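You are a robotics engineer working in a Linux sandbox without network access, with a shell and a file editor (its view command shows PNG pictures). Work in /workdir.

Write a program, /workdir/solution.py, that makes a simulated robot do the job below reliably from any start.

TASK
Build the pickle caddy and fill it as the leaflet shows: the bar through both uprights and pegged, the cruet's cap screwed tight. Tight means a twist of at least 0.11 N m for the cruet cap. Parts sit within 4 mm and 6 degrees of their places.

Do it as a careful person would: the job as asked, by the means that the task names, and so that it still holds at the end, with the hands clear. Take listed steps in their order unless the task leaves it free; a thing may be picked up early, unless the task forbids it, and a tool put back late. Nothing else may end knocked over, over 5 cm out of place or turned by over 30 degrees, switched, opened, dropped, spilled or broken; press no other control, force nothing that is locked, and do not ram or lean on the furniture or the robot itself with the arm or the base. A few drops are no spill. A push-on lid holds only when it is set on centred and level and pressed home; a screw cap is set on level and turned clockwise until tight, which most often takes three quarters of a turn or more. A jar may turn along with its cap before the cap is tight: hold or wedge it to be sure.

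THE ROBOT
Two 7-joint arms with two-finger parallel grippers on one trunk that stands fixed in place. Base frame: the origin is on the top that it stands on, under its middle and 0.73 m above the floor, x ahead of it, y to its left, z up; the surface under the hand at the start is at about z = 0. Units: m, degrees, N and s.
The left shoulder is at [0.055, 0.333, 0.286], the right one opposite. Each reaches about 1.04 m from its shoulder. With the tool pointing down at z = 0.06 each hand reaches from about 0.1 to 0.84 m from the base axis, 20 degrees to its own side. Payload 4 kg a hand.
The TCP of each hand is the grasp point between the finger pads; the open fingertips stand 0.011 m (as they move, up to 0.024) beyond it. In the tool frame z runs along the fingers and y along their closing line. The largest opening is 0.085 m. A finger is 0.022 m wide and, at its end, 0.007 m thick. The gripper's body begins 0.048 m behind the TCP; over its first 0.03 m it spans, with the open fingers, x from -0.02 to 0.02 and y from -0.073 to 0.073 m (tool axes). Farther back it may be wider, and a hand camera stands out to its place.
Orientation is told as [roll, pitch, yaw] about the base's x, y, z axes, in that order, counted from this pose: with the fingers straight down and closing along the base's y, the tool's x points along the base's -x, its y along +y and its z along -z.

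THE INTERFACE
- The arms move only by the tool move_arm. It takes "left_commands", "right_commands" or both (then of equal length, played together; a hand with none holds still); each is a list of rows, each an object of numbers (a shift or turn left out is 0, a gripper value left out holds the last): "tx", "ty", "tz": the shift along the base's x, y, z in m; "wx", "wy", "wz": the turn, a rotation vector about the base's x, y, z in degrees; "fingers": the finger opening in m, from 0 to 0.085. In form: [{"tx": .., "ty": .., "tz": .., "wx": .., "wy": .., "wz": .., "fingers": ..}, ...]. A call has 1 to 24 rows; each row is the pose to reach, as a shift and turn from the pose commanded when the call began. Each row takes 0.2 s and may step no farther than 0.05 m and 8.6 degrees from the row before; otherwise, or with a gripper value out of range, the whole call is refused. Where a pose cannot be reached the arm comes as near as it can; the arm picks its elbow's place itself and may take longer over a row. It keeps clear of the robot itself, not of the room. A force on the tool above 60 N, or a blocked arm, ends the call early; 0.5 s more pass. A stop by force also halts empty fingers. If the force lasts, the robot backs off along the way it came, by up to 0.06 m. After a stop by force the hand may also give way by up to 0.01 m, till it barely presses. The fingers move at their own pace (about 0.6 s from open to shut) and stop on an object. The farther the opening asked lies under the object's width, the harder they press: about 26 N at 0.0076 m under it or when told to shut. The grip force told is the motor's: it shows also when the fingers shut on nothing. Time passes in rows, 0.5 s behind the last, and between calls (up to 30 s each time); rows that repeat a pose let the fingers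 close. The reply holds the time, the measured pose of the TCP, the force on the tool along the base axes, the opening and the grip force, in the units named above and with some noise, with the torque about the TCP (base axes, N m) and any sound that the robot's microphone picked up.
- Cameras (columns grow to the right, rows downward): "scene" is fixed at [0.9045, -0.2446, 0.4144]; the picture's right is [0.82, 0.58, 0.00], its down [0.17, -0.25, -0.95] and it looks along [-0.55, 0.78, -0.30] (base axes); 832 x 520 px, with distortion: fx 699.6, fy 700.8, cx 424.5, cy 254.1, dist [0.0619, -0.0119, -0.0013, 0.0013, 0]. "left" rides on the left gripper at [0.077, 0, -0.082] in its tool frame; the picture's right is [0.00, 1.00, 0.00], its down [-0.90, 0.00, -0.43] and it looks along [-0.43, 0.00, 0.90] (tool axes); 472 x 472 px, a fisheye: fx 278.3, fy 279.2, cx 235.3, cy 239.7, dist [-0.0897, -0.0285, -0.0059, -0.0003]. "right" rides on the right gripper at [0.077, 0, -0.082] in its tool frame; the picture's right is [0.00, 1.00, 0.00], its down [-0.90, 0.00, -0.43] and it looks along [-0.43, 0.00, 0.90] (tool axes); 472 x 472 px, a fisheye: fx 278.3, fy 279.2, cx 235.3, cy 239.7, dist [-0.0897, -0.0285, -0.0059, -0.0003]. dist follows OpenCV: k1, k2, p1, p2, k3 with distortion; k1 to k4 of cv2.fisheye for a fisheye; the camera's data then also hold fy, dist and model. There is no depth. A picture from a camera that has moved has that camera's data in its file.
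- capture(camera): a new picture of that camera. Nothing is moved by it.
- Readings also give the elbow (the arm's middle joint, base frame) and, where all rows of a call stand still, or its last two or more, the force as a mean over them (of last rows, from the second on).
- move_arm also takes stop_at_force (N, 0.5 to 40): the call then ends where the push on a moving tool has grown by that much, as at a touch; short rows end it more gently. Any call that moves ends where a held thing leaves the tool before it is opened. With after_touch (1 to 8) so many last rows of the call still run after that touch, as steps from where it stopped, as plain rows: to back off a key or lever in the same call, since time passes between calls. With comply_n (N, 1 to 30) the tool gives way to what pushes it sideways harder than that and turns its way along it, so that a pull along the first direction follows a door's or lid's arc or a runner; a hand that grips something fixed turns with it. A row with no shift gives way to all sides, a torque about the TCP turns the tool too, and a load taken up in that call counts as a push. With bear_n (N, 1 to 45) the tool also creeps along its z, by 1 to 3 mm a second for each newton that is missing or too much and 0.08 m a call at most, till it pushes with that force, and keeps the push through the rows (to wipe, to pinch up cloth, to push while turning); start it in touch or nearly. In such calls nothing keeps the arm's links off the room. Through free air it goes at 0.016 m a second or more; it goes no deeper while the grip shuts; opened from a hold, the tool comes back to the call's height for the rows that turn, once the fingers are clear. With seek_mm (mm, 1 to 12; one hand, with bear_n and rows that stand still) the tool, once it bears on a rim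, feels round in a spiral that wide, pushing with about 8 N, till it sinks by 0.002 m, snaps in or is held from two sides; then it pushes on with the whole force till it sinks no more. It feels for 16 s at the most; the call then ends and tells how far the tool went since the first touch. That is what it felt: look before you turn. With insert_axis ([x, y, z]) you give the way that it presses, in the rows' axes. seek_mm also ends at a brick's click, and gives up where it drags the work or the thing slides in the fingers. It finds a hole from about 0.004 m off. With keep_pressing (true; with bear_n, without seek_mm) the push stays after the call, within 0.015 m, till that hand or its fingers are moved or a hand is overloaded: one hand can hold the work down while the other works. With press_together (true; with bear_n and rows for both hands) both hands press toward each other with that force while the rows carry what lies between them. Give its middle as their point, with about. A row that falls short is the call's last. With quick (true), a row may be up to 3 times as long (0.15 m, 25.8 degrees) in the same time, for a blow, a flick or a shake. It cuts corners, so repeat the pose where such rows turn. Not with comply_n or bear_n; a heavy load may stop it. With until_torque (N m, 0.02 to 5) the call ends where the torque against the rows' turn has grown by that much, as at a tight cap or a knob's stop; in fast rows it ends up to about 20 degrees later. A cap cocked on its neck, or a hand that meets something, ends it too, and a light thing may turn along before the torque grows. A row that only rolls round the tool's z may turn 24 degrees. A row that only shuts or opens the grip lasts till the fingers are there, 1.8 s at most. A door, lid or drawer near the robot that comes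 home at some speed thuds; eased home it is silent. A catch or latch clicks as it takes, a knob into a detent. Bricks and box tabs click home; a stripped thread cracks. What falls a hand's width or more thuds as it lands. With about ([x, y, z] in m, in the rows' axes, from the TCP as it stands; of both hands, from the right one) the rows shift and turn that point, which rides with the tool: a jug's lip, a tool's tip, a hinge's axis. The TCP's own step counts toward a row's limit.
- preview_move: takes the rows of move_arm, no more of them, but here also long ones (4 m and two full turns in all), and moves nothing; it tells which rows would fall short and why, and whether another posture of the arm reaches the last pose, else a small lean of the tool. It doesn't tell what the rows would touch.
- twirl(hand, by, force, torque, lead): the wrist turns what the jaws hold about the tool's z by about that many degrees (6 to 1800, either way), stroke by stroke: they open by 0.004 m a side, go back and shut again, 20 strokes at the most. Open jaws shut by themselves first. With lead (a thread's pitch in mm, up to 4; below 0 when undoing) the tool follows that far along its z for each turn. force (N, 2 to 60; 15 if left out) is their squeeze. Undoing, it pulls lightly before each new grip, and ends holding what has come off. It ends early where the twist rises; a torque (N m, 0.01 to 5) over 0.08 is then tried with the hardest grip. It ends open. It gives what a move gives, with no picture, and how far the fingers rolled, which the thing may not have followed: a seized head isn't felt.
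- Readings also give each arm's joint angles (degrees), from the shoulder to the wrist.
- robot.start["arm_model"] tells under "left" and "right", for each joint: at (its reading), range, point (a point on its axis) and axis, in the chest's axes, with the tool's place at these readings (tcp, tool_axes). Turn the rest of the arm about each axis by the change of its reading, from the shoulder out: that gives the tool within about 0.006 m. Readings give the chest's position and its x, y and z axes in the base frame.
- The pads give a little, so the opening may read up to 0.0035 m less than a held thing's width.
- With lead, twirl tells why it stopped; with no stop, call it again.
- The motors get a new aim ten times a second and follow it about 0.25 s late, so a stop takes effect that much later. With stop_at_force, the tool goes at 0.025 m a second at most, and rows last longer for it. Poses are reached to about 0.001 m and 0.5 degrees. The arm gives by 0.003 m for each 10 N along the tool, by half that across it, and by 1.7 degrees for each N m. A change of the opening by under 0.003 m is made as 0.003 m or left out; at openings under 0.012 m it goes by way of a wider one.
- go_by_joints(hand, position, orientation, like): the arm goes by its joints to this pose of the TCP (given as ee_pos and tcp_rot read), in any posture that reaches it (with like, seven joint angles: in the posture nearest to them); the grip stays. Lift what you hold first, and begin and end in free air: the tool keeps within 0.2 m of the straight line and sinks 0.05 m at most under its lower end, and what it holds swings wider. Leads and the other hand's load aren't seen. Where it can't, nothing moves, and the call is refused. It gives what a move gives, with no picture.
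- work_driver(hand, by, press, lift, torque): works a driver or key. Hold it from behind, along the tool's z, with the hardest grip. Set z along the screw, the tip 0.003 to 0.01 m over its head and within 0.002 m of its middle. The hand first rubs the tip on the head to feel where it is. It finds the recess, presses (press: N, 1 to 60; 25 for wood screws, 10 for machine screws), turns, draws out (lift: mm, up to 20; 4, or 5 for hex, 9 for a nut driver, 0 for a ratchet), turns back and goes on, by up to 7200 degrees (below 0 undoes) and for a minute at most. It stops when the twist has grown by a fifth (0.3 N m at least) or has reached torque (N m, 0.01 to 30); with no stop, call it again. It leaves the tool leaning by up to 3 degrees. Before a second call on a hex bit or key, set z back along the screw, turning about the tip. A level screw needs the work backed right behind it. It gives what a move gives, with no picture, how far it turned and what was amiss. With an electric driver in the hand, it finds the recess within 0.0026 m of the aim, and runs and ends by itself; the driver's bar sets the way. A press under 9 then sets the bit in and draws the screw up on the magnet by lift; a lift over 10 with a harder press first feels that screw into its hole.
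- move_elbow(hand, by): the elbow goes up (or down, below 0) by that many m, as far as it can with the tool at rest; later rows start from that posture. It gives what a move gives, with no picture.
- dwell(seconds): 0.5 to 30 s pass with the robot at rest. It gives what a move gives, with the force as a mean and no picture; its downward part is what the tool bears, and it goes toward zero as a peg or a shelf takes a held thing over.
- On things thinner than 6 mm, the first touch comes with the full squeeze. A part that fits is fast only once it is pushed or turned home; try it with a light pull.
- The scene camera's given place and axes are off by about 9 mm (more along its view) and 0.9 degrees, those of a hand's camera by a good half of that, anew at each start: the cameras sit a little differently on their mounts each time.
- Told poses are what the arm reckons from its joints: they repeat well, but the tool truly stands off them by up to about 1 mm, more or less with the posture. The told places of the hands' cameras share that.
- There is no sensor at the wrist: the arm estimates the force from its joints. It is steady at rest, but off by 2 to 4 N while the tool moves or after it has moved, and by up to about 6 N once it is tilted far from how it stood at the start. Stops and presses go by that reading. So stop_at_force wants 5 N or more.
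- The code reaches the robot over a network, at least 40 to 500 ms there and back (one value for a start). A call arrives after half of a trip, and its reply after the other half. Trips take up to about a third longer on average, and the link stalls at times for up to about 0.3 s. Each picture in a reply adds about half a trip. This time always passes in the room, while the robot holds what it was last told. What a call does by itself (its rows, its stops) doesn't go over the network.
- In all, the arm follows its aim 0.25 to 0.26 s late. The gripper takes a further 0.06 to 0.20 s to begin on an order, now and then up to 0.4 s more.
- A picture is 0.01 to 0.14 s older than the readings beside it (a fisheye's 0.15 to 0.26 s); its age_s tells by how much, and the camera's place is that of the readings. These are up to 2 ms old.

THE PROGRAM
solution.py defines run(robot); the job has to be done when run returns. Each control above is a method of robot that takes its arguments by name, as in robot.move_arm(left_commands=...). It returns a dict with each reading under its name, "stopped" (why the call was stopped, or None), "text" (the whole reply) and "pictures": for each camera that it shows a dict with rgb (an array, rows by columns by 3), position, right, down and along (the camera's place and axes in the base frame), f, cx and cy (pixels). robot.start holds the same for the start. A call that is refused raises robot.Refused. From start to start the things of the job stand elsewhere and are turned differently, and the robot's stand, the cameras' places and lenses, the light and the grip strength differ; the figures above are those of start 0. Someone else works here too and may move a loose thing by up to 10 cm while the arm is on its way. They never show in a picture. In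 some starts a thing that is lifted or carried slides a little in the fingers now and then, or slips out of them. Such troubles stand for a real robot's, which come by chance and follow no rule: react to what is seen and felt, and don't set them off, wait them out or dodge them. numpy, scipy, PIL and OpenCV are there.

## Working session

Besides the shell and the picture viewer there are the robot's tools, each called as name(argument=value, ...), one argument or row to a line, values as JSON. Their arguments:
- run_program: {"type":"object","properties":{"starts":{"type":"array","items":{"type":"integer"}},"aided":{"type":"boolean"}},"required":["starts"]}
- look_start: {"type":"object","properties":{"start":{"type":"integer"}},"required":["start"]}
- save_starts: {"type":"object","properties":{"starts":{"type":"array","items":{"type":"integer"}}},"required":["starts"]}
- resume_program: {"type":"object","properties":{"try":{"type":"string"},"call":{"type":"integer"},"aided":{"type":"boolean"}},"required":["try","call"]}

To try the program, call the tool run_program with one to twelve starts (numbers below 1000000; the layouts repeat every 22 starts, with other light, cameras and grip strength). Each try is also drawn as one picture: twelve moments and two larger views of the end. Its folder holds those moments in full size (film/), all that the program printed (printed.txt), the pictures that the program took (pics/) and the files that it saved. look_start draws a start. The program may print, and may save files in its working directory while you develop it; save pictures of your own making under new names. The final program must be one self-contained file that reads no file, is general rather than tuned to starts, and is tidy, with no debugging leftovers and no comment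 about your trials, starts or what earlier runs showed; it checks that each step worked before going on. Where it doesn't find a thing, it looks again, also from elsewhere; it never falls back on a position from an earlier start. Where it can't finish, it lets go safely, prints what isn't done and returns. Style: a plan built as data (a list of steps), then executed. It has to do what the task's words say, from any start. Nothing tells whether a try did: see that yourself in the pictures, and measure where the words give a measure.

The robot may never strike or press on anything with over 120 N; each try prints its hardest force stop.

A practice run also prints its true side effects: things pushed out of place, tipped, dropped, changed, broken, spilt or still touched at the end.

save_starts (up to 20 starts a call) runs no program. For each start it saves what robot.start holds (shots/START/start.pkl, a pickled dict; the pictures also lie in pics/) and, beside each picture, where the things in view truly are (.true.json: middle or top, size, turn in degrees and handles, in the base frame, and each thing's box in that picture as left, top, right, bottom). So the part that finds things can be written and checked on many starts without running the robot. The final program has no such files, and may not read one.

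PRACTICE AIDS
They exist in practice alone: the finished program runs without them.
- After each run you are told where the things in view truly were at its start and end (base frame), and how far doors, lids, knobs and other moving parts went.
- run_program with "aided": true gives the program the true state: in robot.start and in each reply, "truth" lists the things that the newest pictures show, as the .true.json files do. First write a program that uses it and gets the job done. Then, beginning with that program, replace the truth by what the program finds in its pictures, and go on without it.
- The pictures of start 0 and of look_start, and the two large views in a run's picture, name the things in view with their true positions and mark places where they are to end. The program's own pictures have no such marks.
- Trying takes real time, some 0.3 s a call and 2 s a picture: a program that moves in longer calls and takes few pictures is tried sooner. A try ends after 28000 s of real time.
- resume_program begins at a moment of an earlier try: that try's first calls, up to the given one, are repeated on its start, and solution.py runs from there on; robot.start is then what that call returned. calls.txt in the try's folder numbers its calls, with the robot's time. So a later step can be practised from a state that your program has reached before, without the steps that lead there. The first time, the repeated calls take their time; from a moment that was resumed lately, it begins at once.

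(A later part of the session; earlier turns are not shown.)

```bash
cd /workdir && awk '/==== STEP white crock/,/==== STEP white lid/' runs/027_start34/log.txt | grep -v "dwel\|capt" | sed -E 's/ \(-?[0-9]+( -?[0-9]+){6}\)//' | grep -v "^  #.*op85" | cut -c1-200 | grep -v "^  #.*[0-9] $" | head -70
```

```text
==== STEP white crock call 86 t179
FIND_STRAYS set()
LOCATE 0.83 white crock (349.0 509.5 38.0) T0.0 err(1.0 -0.5 -0.0) trueT0 sc(84 83 30 22) cpu0
TAKE white crock cost1.2 grip[0, 0, 38] tilt0 roll-11>-28
TAKE white crock (348.9 509.3 38.0) T0.0 err(0.9 -0.7 -0.0) trueT0 sc(78 82) cpu0
  #101 move 8  t210 (420.8 691.1 207.7) (-0.3 0.2 -109.9) F(-0.1 0.1 -0.4) T(-0.10 0.00 -0.03) op62.4 ['heard: thud']
DROP white crock row 12 of 20 (420.8 691.1 207.7)
!!!! TROUBLE the white crock slipped out of the fingers
RECOVER 
FIND_STRAYS set()
LOCATE 0.45 white crock (536.3 531.6 30.6) T79.2 err(130.3 -143.4 -23.4) trueT37 sc(42 38 23 32 35 30) cpu7
LOCATE 0.40 white crock (548.6 476.9 27.6) T94.4 err(142.6 -198.1 -26.4) trueT37 sc(0 0 0 0 0 0) cpu5
LOCATE 0.32 white crock (106.0 444.7 28.0) T90.6 err(-300.0 -230.3 -26.0) trueT37 sc(17 10 13 16 12 10) cpu7
LOCATE 0.27 white crock (153.5 456.0 30.3) T92.1 err(-252.5 -219.0 -23.7) trueT37 sc(21 16 15 21 16 20) cpu7
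!!!! TROUBLE the white crock is not to be seen
RECOVER 
FIND_STRAYS set()
LOCATE 0.45 white crock (163.8 464.8 24.6) T90.6 err(-242.2 -210.2 -29.4) trueT37 sc(14 20 26 25 18 18) cpu7
SET_RIGHT white crock
GET_HELP False white crock (163.8 464.8 24.6) T90.6 err(-242.2 -210.2 -29.4) trueT37 sc() cpu2
!!!! TROUBLE the white crock cannot be reached
RECOVER 
FIND_STRAYS set()
LOCATE 0.35 white crock (154.2 470.2 27.9) T85.4 err(-251.8 -204.8 -26.1) trueT37 sc(23 27 45 24 22 17) cpu9
LOCATE 0.33 white crock (156.2 470.9 25.7) T92.7 err(-249.8 -204.1 -28.3) trueT37 sc(19 18 23 24 24 25) cpu8
LOCATE 0.73 white crock (113.7 435.9 27.9) T76.3 err(-292.3 -239.1 -26.1) trueT37 sc(15 28 21 41 31 34) cpu3
LOCATE 0.31 white crock (68.6 454.5 27.8) T93.6 err(-337.4 -220.5 -26.2) trueT37 sc(5 4 0 0 5 4) cpu5
!!!! TROUBLE the white crock is not to be seen
==== FAILED white crock t479
RECOVER 
==== STEP blue crock call 212 t488
FIND_STRAYS set()
LOCATE 0.70 blue crock (302.4 820.3 38.0) T0.0 err(0.4 -0.7 0.0) trueT0 sc(75 70 21 18) cpu1
TAKE blue crock cost2.0 grip[0, 0, 38] tilt10 roll-20>-43
TAKE blue crock (302.4 820.4 38.1) T0.0 err(0.4 -0.6 0.1) trueT0 sc(64 70) cpu0
SEE_BASE base (452.4 702.9 24.0) T0.0 err(-6.6 41.9 0.0) trueT0 yawerr-4.9 sc(6 8 6 9 7 9) cpu2
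FIND_BASE 
SEE_BASE base (452.4 702.9 24.0) T0.0 err(-6.6 41.9 0.0) trueT0 yawerr-4.9 sc(7 8 7 9 7 12) cpu4
SEE_BASE base (460.1 660.6 24.0) T0.0 err(1.1 -0.4 -0.0) trueT0 yawerr0.3 sc(73) cpu0
SEE_LOAD True slide0.0 blue crock (491.0 674.5 222.7) T10.2 err(1.0 -0.5 5.7) trueT7 inhand(6.8 0.6 46.9)(-10.2 0.2 -56.4) sc(12 19 34 13 30 11) cpu2
!!!! TROUBLE the hand did not get to its goal
RECOVER 
SEE_LOAD True slide0.0 blue crock (302.5 820.6 64.1) T0.1 err(0.5 -0.4 -26.9) trueT2 inhand(6.8 -0.0 46.9)(-10.2 0.2 -56.4) sc(18 8 15 10 18 8) cpu1
FIND_STRAYS set()
LOCATE 0.73 blue crock (301.3 820.0 38.0) T0.0 err(1.3 0.0 0.0) trueT0 sc(78 73 21 21) cpu1
TAKE blue crock cost2.1 grip[0, 0, 38] tilt10 roll-17>-52
TAKE blue crock (301.2 820.1 38.1) T0.0 err(1.2 0.1 0.1) trueT0 sc(67 71) cpu0
SEE_BASE base (462.6 616.8 24.0) T0.0 err(0.6 -0.2 0.0) trueT0 yawerr-0.1 sc(8 7 8 10 7 60) cpu1
SEE_LOAD True slide-0.0 blue crock (420.7 631.6 84.6) T0.5 err(0.7 -0.4 -0.4) trueT1 inhand(6.8 0.5 46.8)(-9.7 0.1 -56.5) sc(22 20 19 16 17 19) cpu0
SEE_BASE base (462.6 616.8 24.0) T0.0 err(2.6 47.8 0.0) trueT0 yawerr-5.1 sc(7 6 7 9 6 10) cpu2
FIND_BASE 
SEE_BASE base (462.6 616.8 24.0) T0.0 err(2.6 47.8 0.0) trueT0 yawerr-5.1 sc(13 38 13 21 12 30) cpu9
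SEE_BASE base (460.9 569.3 24.0) T0.0 err(0.9 0.3 -0.0) trueT0 yawerr0.5 sc(79) cpu0
SEE_LOAD True slide0.0 blue crock (497.0 582.3 222.9) T9.7 err(1.0 -0.7 -0.1) trueT11 inhand(6.5 0.4 46.8)(-9.8 0.1 -56.5) sc(29 16 12 10 10 18) cpu0
!!!! TROUBLE the hand did not get to its goal
RECOVER 
SEE_LOAD True slide0.0 blue crock (301.7 819.9 63.3) T0.0 err(0.7 -1.1 -15.7) trueT1 inhand(6.9 0.4 46.8)(-9.7 0.1 -56.5) sc(15 16 24 17 21 17) cpu1
FIND_STRAYS set()
LOCATE 0.68 blue crock (301.5 820.9 38.0) T0.0 err(0.5 -0.1 0.0) trueT0 sc(74 68 26 20) cpu1
TAKE blue crock cost2.3 grip[0, 0, 38] tilt10 roll9>46
TAKE blue crock (301.4 820.8 38.1) T0.0 err(0.4 -0.2 0.1) trueT0 sc(63 70) cpu0
  #300 move 8  t697 (385.3 700.2 243.4) (0.2 10.3 -148.4) F(0.8 0.4 -2.4) T(-0.06 -0.06 0.07) op62.4 ['heard: thud']
DROP blue crock row 9 of 25 (385.3 700.2 243.4)
!!!! TROUBLE the blue crock slipped out of the fingers
RECOVER 
FIND_STRAYS set()
LOCATE 0.61 blue crock (384.8 719.6 38.0) T0.0 err(0.8 -0.4 -0.0) trueT0 sc(27 30 45 26 31 27) cpu6
LOCATE 0.66 blue crock (384.7 719.3 38.0) T0.0 err(0.7 -0.7 0.0) trueT0 sc(70 66 24 25) cpu1
TAKE blue crock cost2.2 grip[0, 0, 38] tilt10 roll-45>-72
TAKE blue crock (384.8 719.4 38.0) T0.0 err(0.8 -0.6 0.0) trueT0 sc(60 62) cpu0
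```

```bash
cd /workdir && wc -l src/*.py && cat src/10_geometry.py src/20_parts.py
```

```text
  260 src/10_geometry.py
   89 src/20_parts.py
  130 src/30_views.py
  155 src/35_fit.py
  252 src/40_find.py
  102 src/50_arm.py
  204 src/55_plan.py
  131 src/58_hand.py
  341 src/60_work.py
  383 src/70_steps.py
 2047 total
"""Builds the pickle caddy with the left arm and fills it as its leaflet shows.

The parts are found by fitting their known shapes to pictures of the hand camera. The job is
the list PLAN at the end of this file; each step is planned, carried out and checked in turn.
Lengths are in metres and angles in radians, but for tables that say otherwise.
"""
import functools
import itertools
from dataclasses import dataclass, field, replace

import cv2
import numpy as np
from scipy.spatial.transform import Rotation

MM = 0.001
DEG = np.pi / 180
X, Y, Z = np.eye(3)


class Trouble(Exception):
    """An attempt at a step did not work out."""


# ---------------------------------------------------------------- geometry

def norm(v):
    return np.sqrt(np.einsum("...i,...i", v, v))


def unit(v):
    v = np.asarray(v, float)
    return v / np.maximum(norm(v)[..., None], 1e-12)


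def turn(vector):
    return Rotation.from_rotvec(vector).as_matrix()


def turn_vector(rotation):
    return Rotation.from_matrix(rotation).as_rotvec()


def swing(a, b):
    """The smallest rotation that takes direction a to direction b."""
    axis = np.cross(a, b)
    if norm(axis) < 1e-9:
        axis = np.cross(a, X if abs(a[0]) < 0.9 else Y)
    return turn(unit(axis) * angle_between(a, b))


def angle_between(a, b):
    return np.arctan2(norm(np.cross(a, b)), np.dot(a, b))


def wrap(angle):
    return (angle + np.pi) % (2 * np.pi) - np.pi


def frame(position=(0, 0, 0), rotation=None):
    pose = np.eye(4)
    pose[:3, 3] = position
    if rotation is not None:
        pose[:3, :3] = rotation
    return pose


def inverse(pose):
    return frame(-pose[:3, 3] @ pose[:3, :3], pose[:3, :3].T)


def carry(pose, points):
    """Points given in the pose's axes, told in the outer axes."""
    return points @ pose[:3, :3].T + pose[:3, 3]


def local(pose, points):
    """Points given in the outer axes, told in the pose's axes."""
    return (points - pose[:3, 3]) @ pose[:3, :3]


def shifted(pose, shift):
    return frame(pose[:3, 3] + shift, pose[:3, :3])


def turned(pose, rotation, about):
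    return frame(about + rotation @ (pose[:3, 3] - about), rotation @ pose[:3, :3])


def heading(direction):
    return np.arctan2(direction[1], direction[0])


def level(angle):
    return np.array([np.cos(angle), np.sin(angle), 0.0])


def tilt_of(pose):
    return angle_between(pose[:3, 2], Z)


def spread(low, high, step):
    """Evenly spaced middles of the pieces into which low..high is cut."""
    count = max(1, int(np.ceil((high - low) / step)))
    return low + (np.arange(count) + 0.5) * (high - low) / count


# ---------------------------------------------------------------- solids

class Solid:
    """A shape with a bounding box (low, high), a signed distance, skin points and edges."""
    low = high = skin = None
    round = False

    @property
    def middle(self):
        return (self.low + self.high) / 2

    @property
    def radius(self):
        return norm(self.high - self.low) / 2

    def cuts(self, starts, directions, near, far, depth=0.15 * MM):
        """Which rays pass through the solid between the distances near and far."""
        slopes = np.where(np.abs(directions) < 1e-9, 1e-9, directions)
        a, b = (self.low + depth - starts) / slopes, (self.high - depth - starts) / slopes
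        enter = np.maximum(np.minimum(a, b).max(axis=1), near)
        leave = np.minimum(np.maximum(a, b).min(axis=1), far)
        hit = leave > enter
        if hit.any():
            steps = enter[hit, None] + (leave - enter)[hit, None] * spread(0, 1, 1 / 24)
            points = starts[hit, None] + steps[..., None] * directions[hit, None]
            hit[hit] = self.distance(points).min(axis=1) < -depth
        return hit


class Lathe(Solid):
    """A solid of revolution about z; its profile (radius, height in mm) runs from foot to top."""
    round = True
    CELL, BORDER = 0.25 * MM, 10 * MM

    def __init__(self, profile):
        self.profile = np.array(profile, float) * MM
        radius, height = self.profile.max(axis=0)
        self.low, self.high = np.array([-radius, -radius, 0]), np.array([radius, radius, height])
        runs = np.diff(self.profile, axis=0)
        self.normals = unit(np.c_[runs[:, 1], -runs[:, 0]])
        self.table = self._distance_table(radius, height)
        rings = [a + t * run for a, run in zip(self.profile, runs)
                 for t in np.r_[0, spread(0, 1, 5 * MM / norm(run))]]
        self.skin = np.vstack([self._ring(r, z, 5 * MM)[0] for r, z in rings])

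    def _distance_table(self, radius, height):
        r, z = np.meshgrid(np.arange(0, radius + self.BORDER, self.CELL),
                           np.arange(-self.BORDER, height + self.BORDER, self.CELL), indexing="ij")
        grid = np.stack([r, z], axis=-1)
        nearest, inside = np.full(r.shape, np.inf), np.zeros(r.shape, bool)
        for a, b in zip(self.profile, self.profile[1:]):
            t = np.clip((grid - a) @ (b - a) / ((b - a) @ (b - a)), 0, 1)
            nearest = np.minimum(nearest, norm(grid - a - t[..., None] * (b - a)))
            if a[1] != b[1]:
                crossing = a[0] + (z - a[1]) * (b[0] - a[0]) / (b[1] - a[1])
                inside ^= ((a[1] > z) != (b[1] > z)) & (r < crossing)
        return np.where(inside, -nearest, nearest)

    @staticmethod
    def _ring(r, z, step):
        angles = spread(0, 2 * np.pi, min(step / max(r, MM), 30 * DEG))
        outward = np.c_[np.cos(angles), np.sin(angles), 0 * angles]
        return r * outward + z * Z, outward

    def distance(self, points):
        r = np.hypot(points[..., 0], points[..., 1]) / self.CELL
        z = (points[..., 2] + self.BORDER) / self.CELL
        i, j = np.minimum(r, self.table.shape[0] - 1), np.clip(z, 0, self.table.shape[1] - 1)
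        beyond = np.hypot(r - i, z - j) * self.CELL
        near = self.table[np.rint(i).astype(int), np.rint(j).astype(int)]
        return np.where(beyond > 0, np.maximum(near + 0.7 * beyond, beyond + self.BORDER * 0.9), near)

    def edges(self, eye, step):
        """Points and tangents of the rims and outlines that face the eye."""
        points, tangents = [], []
        for (r, z), before, after in zip(self.profile[1:-1], self.normals, self.normals[1:]):
            if before[0] * after[1] - before[1] * after[0] <= 0:
                continue
            ring, outward = self._ring(r, z, step)
            sight = np.c_[np.sum((eye - ring) * outward, axis=1), eye[2] - ring[:, 2]]
            first, second = sight @ before > 0, sight @ after > 0
            keep = (first | second) if before @ after < 0.6 else (first != second)
            points.append(ring[keep])
            tangents.append(np.cross(Z, outward[keep]))
        for a, b, (out, up) in zip(self.profile, self.profile[1:], self.normals):
            grazing = (a[0] - up * (eye[2] - a[1]) / max(out, 1e-6)) / max(norm(eye[:2]), 1e-6)
            if out < 0.1 or abs(grazing) >= 1:
                continue
            along = a + spread(0, 1, step / norm(b - a))[:, None] * (b - a)
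            for side in (-1, 1):
                outward = level(heading(eye) + side * np.arccos(grazing))
                points.append(along[:, :1] * outward + along[:, 1:] * Z)
                tangents.append(np.tile(unit((b - a)[0] * outward + (b - a)[1] * Z), (len(along), 1)))
        return np.vstack(points), np.vstack(tangents)


def box_distance(points, low, high):
    gap = np.maximum(low - points, points - high)
    return np.sqrt(np.square(np.maximum(gap, 0)).sum(axis=-1)) + np.minimum(gap.max(axis=-1), 0)


class Blocks(Solid):
    """Boxes (x0, x1, y0, y1, z0, z1) less box holes and upright bores (x, y, r, floor), in mm."""

    def __init__(self, boxes, holes=(), bores=(), outlined=True):
        self.boxes = [np.reshape(b, (3, 2)).T * MM for b in boxes]
        self.holes = [np.reshape(b, (3, 2)).T * MM for b in holes]
        self.bores = np.reshape(bores, (-1, 4)) * MM
        self.low = np.min([b[0] for b in self.boxes], axis=0)
        self.high = np.max([b[1] for b in self.boxes], axis=0)
        if outlined:
            self.lines = self._outer_edges()
            self.skin = self._skin()

    def distance(self, points):
        d = np.min([box_distance(points, *b) for b in self.boxes], axis=0)
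        for hole in self.holes:
            d = np.maximum(d, -box_distance(points, *hole))
        for x, y, r, floor in self.bores:
            wall = r - np.hypot(points[..., 0] - x, points[..., 1] - y)
            d = np.maximum(d, np.minimum(wall, points[..., 2] - floor))
        return d

    def _outer_edges(self):
        points, tangents = [], []
        holes = [np.clip(hole, self.low, self.high) for hole in self.holes]
        for box, axis, i, j in itertools.product(self.boxes + holes, range(3), (0, 1), (0, 1)):
            u, v = (axis + 1) % 3, (axis + 2) % 3
            line = np.zeros((len(spread(*box[:, axis], MM)), 3))
            line[:, axis], line[:, u], line[:, v] = spread(*box[:, axis], MM), box[i, u], box[j, v]
            filled = sum(self.distance(line + 0.2 * MM * (a * np.eye(3)[u] + b * np.eye(3)[v])) < 0
                         for a in (-1, 1) for b in (-1, 1))
            points.append(line[filled == 1])
            tangents.append(np.tile(np.eye(3)[axis], (len(points[-1]), 1)))
        for x, y, r, _ in self.bores:
            ring, outward = Lathe._ring(r, self.high[2], MM)
            points.append(ring + (x, y, 0))
            tangents.append(np.cross(Z, outward))
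        return np.vstack(points), np.vstack(tangents)

    def _skin(self):
        step = max(4 * MM, self.radius / 14)
        points = [self.lines[0][::int(step / MM)]]
        for box, axis, side in itertools.product(self.boxes, range(3), (0, 1)):
            ticks = [box[side:side + 1, k] if k == axis else spread(*box[:, k], step) for k in range(3)]
            face = np.array(list(itertools.product(*ticks)))
            points.append(face[np.abs(self.distance(face)) < 1e-6])
        return np.vstack(points)

    def edges(self, eye, step):
        every = max(1, int(round(step / MM)))
        return self.lines[0][every // 2::every], self.lines[1][every // 2::every]


# ---------------------------------------------------------------- the parts (sizes in mm)

BOARD_TOP = 12 * MM
WELLS = {"cruet": (-36, 36, 23.7, 6), "shaker": (36, 36, 17.7, 6),
         "white crock": (-36, -35, 28.7, 6), "blue crock": (36, -35, 28.7, 6)}
SLOT_X, PEG_X, WINDOW_Z = 88, 100, 124.5

BASE = Blocks([(-105, 105, -75, 75, 0, 24)],
              [(x - 5.3, x + 5.3, -18.3, 18.3, 6, 30) for x in (-SLOT_X, SLOT_X)], list(WELLS.values()))
UPRIGHT = Blocks([(-5, 5, -28, 28, 18, 146), (-5, 5, -18, 18, 0, 18)],
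                 [(-9, 9, -8.5, 8.5, WINDOW_Z - 8.5, WINDOW_Z + 8.5)])
PEG = Blocks([(-3.5, 3.5, -12, 12, 22, 52), (-3.5, 3.5, -3.5, 3.5, 0, 22)])
BAR = Blocks([(-122, 122, -8, 8, -8, 8), (-125, 125, -6.3, 6.3, -6.3, 6.3)],
             [(x - 4.1, x + 4.1, -4.1, 4.1, -12, 12) for x in (-PEG_X, PEG_X)])
CROCK = Lathe([(0, 0), (28, 0), (28, 52), (24.5, 52), (24.5, 30), (0, 30)])
LID = Lathe([(0, 0), (24.5, 0), (24.5, 6), (28, 7.3), (28, 8.5), (14, 12), (7.8, 12), (7.8, 22), (6.2, 26), (0, 26)])
CRUET = Lathe([(0, 0), (23, 0), (23, 50), (14, 60), (10.6, 60), (10.6, 74), (8, 74), (8, 73), (0, 73)])
CAP = Lathe([(0, 12), (12, 12), (12, 0), (16, 0), (16, 14), (14, 17), (9, 19), (3.5, 20), (2.5, 28), (0, 28)])
SHAKER = Lathe([(0, 0), (17, 0), (17, 49.5), (17.3, 49.5), (17.3, 52.5), (17, 52.5), (17, 78), (13, 78),
                (13, 80), (0, 80)])
TABLE = Blocks([(-3000, 0, -1500, 1500, -30, 0)], outlined=False)
BOARD = Blocks([(-150, 150, -360, 360, 0, 12)])
LEAFLET = Blocks([(-328, 0, -210, 210, -2, 0)])
LEAFLET_SLOPE = 54 * DEG
LEAFLET_STAND = Blocks([(-328, 0, -210, 210, -190, 0)])
COLUMN = Lathe([(0, 0), (50, 0), (50, 330), (0, 330)])
RACKS = {UPRIGHT: Blocks([(-11, 11, -24, 24, 0, 16)], [(-5.5, 5.5, -18.5, 18.5, -9, 30)]),
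         PEG: Blocks([(-9, 9, -9, 9, 0, 18)], [(-4, 4, -4, 4, -9, 30)])}

# Spots whose paint tells which way round a part lies: the point, the way it faces, and the paint.
MARKS = {SHAKER: [((x, y, z), facing, paint) for x, y in ((9, 0), (-9, 0), (0, 9), (0, -9), (0, 0))
                  for z, facing, paint in ((80, Z, "red"), (0, -Z, "yellow dark"))],
         BAR: [(x * X + 8 * facing, facing, paint) for x in (-PEG_X, PEG_X)
               for facing, paint in ((Z, "dark"), (-Z, "dark"), (Y, "teak"), (-Y, "teak"))]}


@dataclass(eq=False)
class Thing:
    """Something in the room, with the pose at which it is believed to be."""
    name: str
    solid: Solid
    paint: str = None
    pose: np.ndarray = None

    @property
    def centre(self):
        return carry(self.pose, self.solid.middle)

    def distance(self, points):
        return self.solid.distance(local(self.pose, points))

    def at(self, pose):
        return Thing(self.name, self.solid, self.paint, pose)


PARTS = {"base": (BASE, "wood"), "upright 1": (UPRIGHT, "wood"), "upright 2": (UPRIGHT, "wood"),
         "bar": (BAR, "teak"), "shaker": (SHAKER, "yellow red"), "cruet": (CRUET, "brown"),
         "blue crock": (CROCK, "blue red"), "blue lid": (LID, "blue"),
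         "white crock": (CROCK, "cream white"), "white lid": (LID, "white"),
         "peg 1": (PEG, "red"), "peg 2": (PEG, "red"), "cap": (CAP, "red")}


# ---------------------------------------------------------------- the hand (tool axes, mm)

CAMERA_PLACE = np.array([77, 0, -82]) * MM


def fingertip(opening):
    """How far the fingertips stand beyond the TCP."""
    return np.sqrt((57 * MM) ** 2 - (opening / 2 - 4.9 * MM) ** 2) - 32.3 * MM


def hand_boxes(opening):
    """The hand as boxes: first the two pads and the two fingers, then links, body, cameras and wrist."""
    half, tip = opening / 2 / MM, fingertip(opening) / MM
    knuckle_y, knuckle_z = np.interp(half, (0, 25, 42.5), (63, 69, 69)), np.interp(half, (0, 42.5), (-63, -92))
    one_side = [(-11, 11, half, half + 7, tip - 38, tip), (-11, 11, half + 7, half + 13, tip - 38, tip - 5),
                (-15, 15, half + 1, half + 20, tip - 45, tip - 36), (-15, 15, half + 1, half + 33, tip - 54, tip - 42)]
    for t in (0.17, 0.5, 0.83):
        z = tip - 50 + t * (knuckle_z - tip + 50)
        outer = half + 33 + min(1, t + 0.17) * (knuckle_y - half - 33)
        inner = max(0, half + 1 - (t + 0.17) * half * 1.1)
        one_side.append((-19, 19, inner, max(outer, half + 33), z - 9, z + 9))
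    both = [b for x0, x1, y0, y1, z0, z1 in one_side for b in ((x0, x1, y0, y1, z0, z1), (x0, x1, -y1, -y0, z0, z1))]
    return both + [(-17, 17, -30, 30, -100, -48), (-36, 36, -38, 38, -165, -98), (-56, -30, -20, 20, -122, -82),
                   (62, 98, -14, 14, -118, -82), (35, 76, -46, 46, -168, -130), (-44, 44, -44, 44, -250, -165),
                   (-60, 60, -60, 60, -370, -250)]
```

```bash
cd /workdir && cat src/50_arm.py src/55_plan.py
```

```text
# ---------------------------------------------------------------- moving an arm

POINTING_DOWN = np.diag([-1.0, 1.0, -1.0])
WIDE_OPEN = 85 * MM


def tool_axes(yaw, lean=(0, 0, 0)):
    return turn(lean) @ turn(yaw * Z) @ POINTING_DOWN


def backed(tool, distance):
    return shifted(tool, -distance * tool[:3, 2])


def mirrored(pose):
    mirror = np.diag([1, -1, 1, 1])
    return mirror @ pose @ mirror


def gap_between(a, b):
    """The distance and the angle between two poses."""
    return norm(b[:3, 3] - a[:3, 3]), norm(turn_vector(b[:3, :3] @ a[:3, :3].T))


def line(start, end, step=45 * MM, angle=8 * DEG):
    """Poses along the straight way from start (left out) to end."""
    distance, rotation = gap_between(start, end)
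    count = max(1, int(np.ceil(max(distance / step, rotation / angle))))
    shift, spin = end[:3, 3] - start[:3, 3], turn_vector(end[:3, :3] @ start[:3, :3].T)
    return [frame(start[:3, 3] + shift * k / count, turn(spin * k / count) @ start[:3, :3])
            for k in range(1, count + 1)]


def rows_through(poses, step=45 * MM, angle=8 * DEG):
    """Evenly paced poses along a chain of poses, the first left out; they halt at its sharp corners."""
    rows, passed = [poses[0]], []
    for pose in (pose for a, b in zip(poses, poses[1:]) for pose in line(a, b, step / 6, angle / 6)):
        distance, rotation = gap_between(rows[-1], pose)
        chord = unit(pose[:3, 3] - rows[-1][:3, 3])
        cut = max((norm(np.cross(chord, other[:3, 3] - rows[-1][:3, 3])) for other in passed), default=0)
        if distance > step or rotation > angle or cut > 3 * MM:
            rows.append(passed[-1])
            passed = []
        passed.append(pose)
    rows.append(poses[-1])
    paced = []
    for before, row, after in zip(rows, rows[1:], rows[2:]):
        arriving, leaving = row[:3, 3] - before[:3, 3], after[:3, 3] - row[:3, 3]
        sharp = norm(arriving) > 15 * MM and angle_between(arriving, leaving) > 40 * DEG
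        paced += [row, row] if sharp else [row]
    return paced + line(rows[-2], rows[-1], 0.4 * step)


class Arm:
    """The readings and the moves of one arm. The right one is told as seen in a mirror, where it is a left one."""

    def __init__(self, robot, side):
        self.robot, self.side = robot, side
        self.signs = np.ones(6) if side == "left" else np.array([1, -1, 1, -1, 1, -1])
        self.note(robot.start)

    def note(self, reply):
        def read(name):
            return np.array(reply[f"{self.side}_{name}"], float)

        shift, spin = np.split(self.signs, 2)
        rotation = Rotation.from_euler("xyz", spin * read("tcp_rot"), degrees=True).as_matrix()
        self.pose = frame(shift * read("ee_pos"), rotation @ POINTING_DOWN)
        self.force, self.torque = shift * read("wrist_force"), spin * read("torque")
        self.opening, self.stopped = float(read("opening")), reply["stopped"]

    def _commands(self, poses, opening):
        rows = []
        for pose in poses:
            step = np.r_[pose[:3, 3] - self.pose[:3, 3], turn_vector(pose[:3, :3] @ self.pose[:3, :3].T) / DEG]
            rows.append(dict(zip(("tx", "ty", "tz", "wx", "wy", "wz"), map(float, self.signs * step))))
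            if opening is not None:
                rows[-1]["fingers"] = float(np.clip(opening, 0, WIDE_OPEN))
        return {f"{self.side}_commands": rows}

    def play(self, poses, opening=None, **options):
        """Plays the poses as rows; tells whether all of them ran."""
        while poses:
            rows, poses = poses[:24], poses[24:]
            self.note(self.robot.move_arm(**self._commands(rows, opening), **options))
            if self.stopped:
                return False
            if poses:
                poses = line(self.pose, poses[0]) + poses[1:]
        return True

    def move(self, pose, step=45 * MM, opening=None, **options):
        return self.play(line(self.pose, pose, step), opening, **options)

    def set_opening(self, opening):
        self.play([self.pose], opening)

    def raise_elbow(self):
        self.note(self.robot.move_elbow(hand=self.side, by=0.1))

    def rest(self, seconds=0.5):
        self.note(self.robot.dwell(seconds=seconds))


# ---------------------------------------------------------------- reach and room of the left hand

SHOULDER = np.array([0.055, 0.333, 0.286])
UPPER_ARM, FOREARM, HAND_LENGTH = 0.421, 0.314, 0.309
SHORTEST_SPAN, LONGEST_SPAN = 0.275, 0.718
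APPROACH = 50 * MM


def polar(tool):
    """The wrist's bearing, radius and height about the shoulder, the tool's roll and its lean."""
    wrist = backed(tool, HAND_LENGTH)[:3, 3] - SHOULDER
    lean = swing(-Z, tool[:3, 2])
    yaw = heading(-lean.T @ tool[:3, 0])
    return np.r_[heading(wrist), norm(wrist[:2]), wrist[2], wrap(heading(wrist) - yaw - np.pi),
                 turn(-yaw * Z) @ turn_vector(lean)]


def from_polar(values):
    bearing, radius, height, roll = values[:4]
    rotation = turn((bearing - roll - np.pi) * Z) @ tool_axes(0, values[4:])
    return backed(frame(SHOULDER + radius * level(bearing) + height * Z, rotation), -HAND_LENGTH)


def strain(tool):
    """How awkward a pose is for the arm; infinite where it is out of reach."""
    wrist = backed(tool, HAND_LENGTH)[:3, 3] - SHOULDER
    span = norm(wrist)
    off_columns = min(norm(wrist[:2]), norm(wrist[:2] + (0, 2 * SHOULDER[1])))
    if not SHORTEST_SPAN < span < LONGEST_SPAN or tool[2, 2] > -np.cos(63 * DEG) or off_columns < 0.17:
        return np.inf
    droop = np.arccos((span ** 2 + FOREARM ** 2 - UPPER_ARM ** 2) / (2 * span * FOREARM))
    bend = angle_between(turn(droop * unit(np.cross(Z, wrist))) @ wrist, tool[:3, 2])
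    roll = polar(tool)[3]
    if bend > 108 * DEG or abs(roll) > 172 * DEG or abs(heading(wrist)) > 125 * DEG:
        return np.inf
    return (roll / (130 * DEG)) ** 4 + ramp(span, 0.66, LONGEST_SPAN) ** 2 + ramp(span, 0.32, SHORTEST_SPAN) ** 2


@functools.cache
def hand_skin(millimetres):
    """Points all over the hand at that opening."""
    points = []
    for box in hand_boxes(millimetres * MM):
        ends = np.reshape(box, (3, 2))
        step = np.interp(ends[2, 1], (-250, -165, -60, -10), (24, 14, 7, 4))
        grid = np.stack(np.meshgrid(*(np.linspace(a, b, int((b - a) / step) + 2) for a, b in ends)), axis=-1)
        points.append(grid[np.any((grid == ends[:, 0]) | (grid == ends[:, 1]), axis=-1)])
    return np.vstack(points) * MM


def hand_points(tool, opening):
    return carry(tool, hand_skin(round(opening / MM)))


def gaps(points, things, enough=20 * MM):
    """How near the points come to each thing, as far as that is under enough."""
    found = [enough]
    low, high = points.min(axis=0), points.max(axis=0)
    for thing in things:
        if box_distance(thing.centre, low, high) < thing.solid.radius + enough:
            seen = local(thing.pose, points)
            near = seen[np.all((seen > thing.solid.low - enough) & (seen < thing.solid.high + enough), axis=1)]
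            found.append(thing.solid.distance(near).min(initial=enough))
    return np.array(found)


def crowding(points, things):
    """How closely things crowd round the points; infinite where one touches."""
    found = gaps(points, things, 12 * MM)
    return np.inf if found.min() < 0.9 * MM else 3 * np.sum((1 - found / (12 * MM)) ** 2)


def route(start, goal, body, things, margin=14 * MM):
    """Poses from start to goal, round the shoulder and just high enough for the body to pass."""
    a, b = polar(start), polar(goal)
    count = int(max(gap_between(start, goal)[0] / (20 * MM), norm((b - a)[3:]) / (9 * DEG))) + 2
    ways, lifts = np.linspace(a, b, count), []

    def raised(values, lift):
        height = values[2] + lift
        radius = np.clip(values[1], np.sqrt(max(SHORTEST_SPAN ** 2 - height ** 2, 0)), np.sqrt(0.727 ** 2 - height ** 2))
        return from_polar(np.r_[values[0], radius, height, values[3:]])

    for values in ways:
        clear = (lift for lift in np.arange(0, 0.3, 10 * MM)
                 if gaps(carry(raised(values, lift), body), things, margin).min() >= margin)
        lifts.append(next(clear, None))
    if None in lifts:
        raise Trouble("there is no free way for the hand")
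    rising = np.minimum(np.maximum.accumulate(lifts), np.maximum.accumulate(lifts[::-1])[::-1])
    lifts = np.max([rising, np.r_[rising[1:], 0], np.r_[0, rising[:-1]]], axis=0)
    return [start] + [raised(values, lift) for values, lift in zip(ways, lifts)] + [goal]


def viewpoints(thing, others, opening, near):
    """Two tool poses from which the camera sees the thing closely and from different sides."""
    point, offers, chosen = thing.centre, [], []
    leans = [np.zeros(3)] + [tilt * DEG * level(way) for tilt in (18, 36) for way in spread(0, 2 * np.pi, 45 * DEG)]
    for yaw, lean, distance in itertools.product(spread(0, 2 * np.pi, 20 * DEG), leans, (70 * MM, 110 * MM)):
        tool = backed(frame(point, tool_axes(yaw, lean)), distance + min(thing.solid.radius, 70 * MM))
        cost = strain(tool) + (norm(lean) / (20 * DEG)) ** 2 + 10 * distance
        if cost < np.inf:
            offers.append((cost + 4 * (not marks_facing(thing, carry(tool, CAMERA_PLACE))), tool))
    for _ in range(2):
        roll = polar(chosen[-1] if chosen else near)[3]
        for _, tool in sorted(offers, key=lambda offer: offer[0] + 0.4 * abs(polar(offer[1])[3] - roll)):
            eye = carry(tool, CAMERA_PLACE)
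            sight = np.linspace(point, eye, 40)[6:]
            apart = all(angle_between(eye - point, carry(other, CAMERA_PLACE) - point) > 27 * DEG for other in chosen)
            if apart and gaps(sight, others).min() > 8 * MM and gaps(hand_points(tool, opening), others).min() > 16 * MM:
                chosen.append(tool)
                break
    return chosen


# ---------------------------------------------------------------- ways to hold the parts

ALL_ROUND, BY_FACES, BY_EDGES = tuple(range(0, 360, 15)), (90, 270), (0, 180)
SLANTS = sorted({side * slant for slant in (0, 10, 20, 32, 45, 57, 72, 90, 105, 120, 135) for side in (1, -1)}, key=abs)


@dataclass(frozen=True)
class Grip:
    """A point of a part between the pads, how far the tips reach past it, and the part's width there (mm)."""
    point: tuple
    depth: float
    width: float
    spins: tuple = ALL_ROUND
    cost: float = 0.0

    @property
    def opening(self):
        return min(WIDE_OPEN, (self.width + 18) * MM)

    def tool(self, spin, slant):
        """The tool's pose in the part's axes."""
        over = frame(np.multiply(self.point, MM), tool_axes(0, slant * DEG * Y))
        return frame(rotation=turn(spin * DEG * Z)) @ backed(over, fingertip(self.width * MM) - self.depth * MM)

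    def bite(self, solid, slant):
        """The area (square mm) over which a pad bears on the part."""
        pad = np.array(list(itertools.product(spread(-11, 11, 1), [self.width / 2 - 1.5], spread(-38, 0, 1))))
        points = carry(self.tool(self.spins[0], slant), pad * MM + fingertip(self.width * MM) * Z)
        return np.sum(solid.distance(points) < 0)


GRIPS = {
    CROCK: [Grip((0, 0, 38), 10, 56)],
    CRUET: [Grip((0, 0, 41), 9, 46)],
    SHAKER: [Grip((0, 0, 66), 12, 34), Grip((0, 0, 62), 6, 34, cost=1)],
    LID: [Grip((0, 0, 20), 6.5, 15.6), Grip((0, 0, 21), 3, 15.6, cost=3), Grip((0, 0, 6), 2, 56, cost=8)],
    CAP: [Grip((0, 0, 8), 5.5, 32), Grip((0, 0, 9), 3, 32, cost=2), Grip((0, 0, 9), 0, 32, cost=5)],
    UPRIGHT: [Grip((0, 0, 125), 20, 56, BY_EDGES), Grip((0, 0, 123), 19, 10, BY_FACES, 6),
              Grip((0, 0, 80), 3.5, 56, BY_EDGES, 7), Grip((0, 0, 85), -2.9, 56, BY_EDGES, 7),
              Grip((0, 0, 85), -6, 56, BY_EDGES, 8)],
    PEG: [Grip((0, 0, 44), 5.5, 7, BY_FACES), Grip((0, 0, 45), 5.5, 24, BY_EDGES, 3),
          Grip((0, 0, 38), 2, 24, BY_EDGES, 7), Grip((0, 0, 28), -4.7, 24, BY_EDGES, 8),
          Grip((0, 0, 25), -8.1, 24, BY_EDGES, 9)],
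    BAR: [Grip((along, 0, 0), 5, 16, (0, 180), abs(along) / 15) for along in (0, 35, -35, 65, -65, 90, -90)],
}


@dataclass
class Hold:
    """How to take a thing to a goal: the grip, and the tool's poses where it takes and where it leaves it."""
    cost: float
    grip: Grip
    take: np.ndarray
    leave: np.ndarray


def easy_poses(thing, grip, slant, others, opening):
    """The least awkward few tool poses for that grip on the thing, each with its cost."""
    tools = [thing.pose @ grip.tool(spin, slant) for spin in grip.spins]
    found = []
    costs = [strain(tool) + strain(backed(tool, APPROACH)) + 12 * (1 + tool[2, 2]) ** 2 for tool in tools]
    for cost, tool in sorted(zip(costs, tools), key=lambda offer: offer[0]):
        if cost == np.inf or (len(found) > 2 and cost > sorted(c for c, _ in found)[2]):
            break
        swept = np.vstack([hand_points(tool, grip.width * MM), hand_points(shifted(tool, 20 * MM * Z), grip.width * MM)]
                          + [hand_points(backed(tool, share * APPROACH), opening) for share in (0, 0.5, 1)])
        cost += crowding(swept, others)
        if cost < np.inf and thing.distance(hand_points(tool, opening)).min() > 2 * MM:
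            found.append((cost, tool))
    return found


def find_hold(thing, goal, others, grips, slants=SLANTS, avoid=()):
    """The best way to take the thing to the goal in one grip, or None; tool poses to avoid cost more."""
    chosen = None
    for base_cost, grip, slant in sorted(((grip.cost + abs(slant) / 9, grip, slant) for grip in grips
                                          for slant in slants), key=lambda offer: offer[0]):
        if chosen and base_cost > chosen.cost:
            break
        takes = easy_poses(thing, grip, slant, others, grip.opening) if grip.bite(thing.solid, slant) > 15 else []
        leaves = easy_poses(thing.at(goal), grip, slant, others, (grip.width + 9) * MM) if takes else []
        for (a, take), (b, leave) in itertools.product(takes, leaves):
            tried = sum(gap_between(take, pose)[1] < 25 * DEG and gap_between(take, pose)[0] < 20 * MM for pose in avoid)
            rolling = abs(polar(take)[3] - polar(leave)[3]) * (0.2 + 2 * norm(leave[:2, 2]))
            if chosen is None or base_cost + a + b + rolling + 4 * tried < chosen.cost:
                chosen = Hold(base_cost + a + b + rolling + 4 * tried, grip, take, leave)
    return chosen
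```

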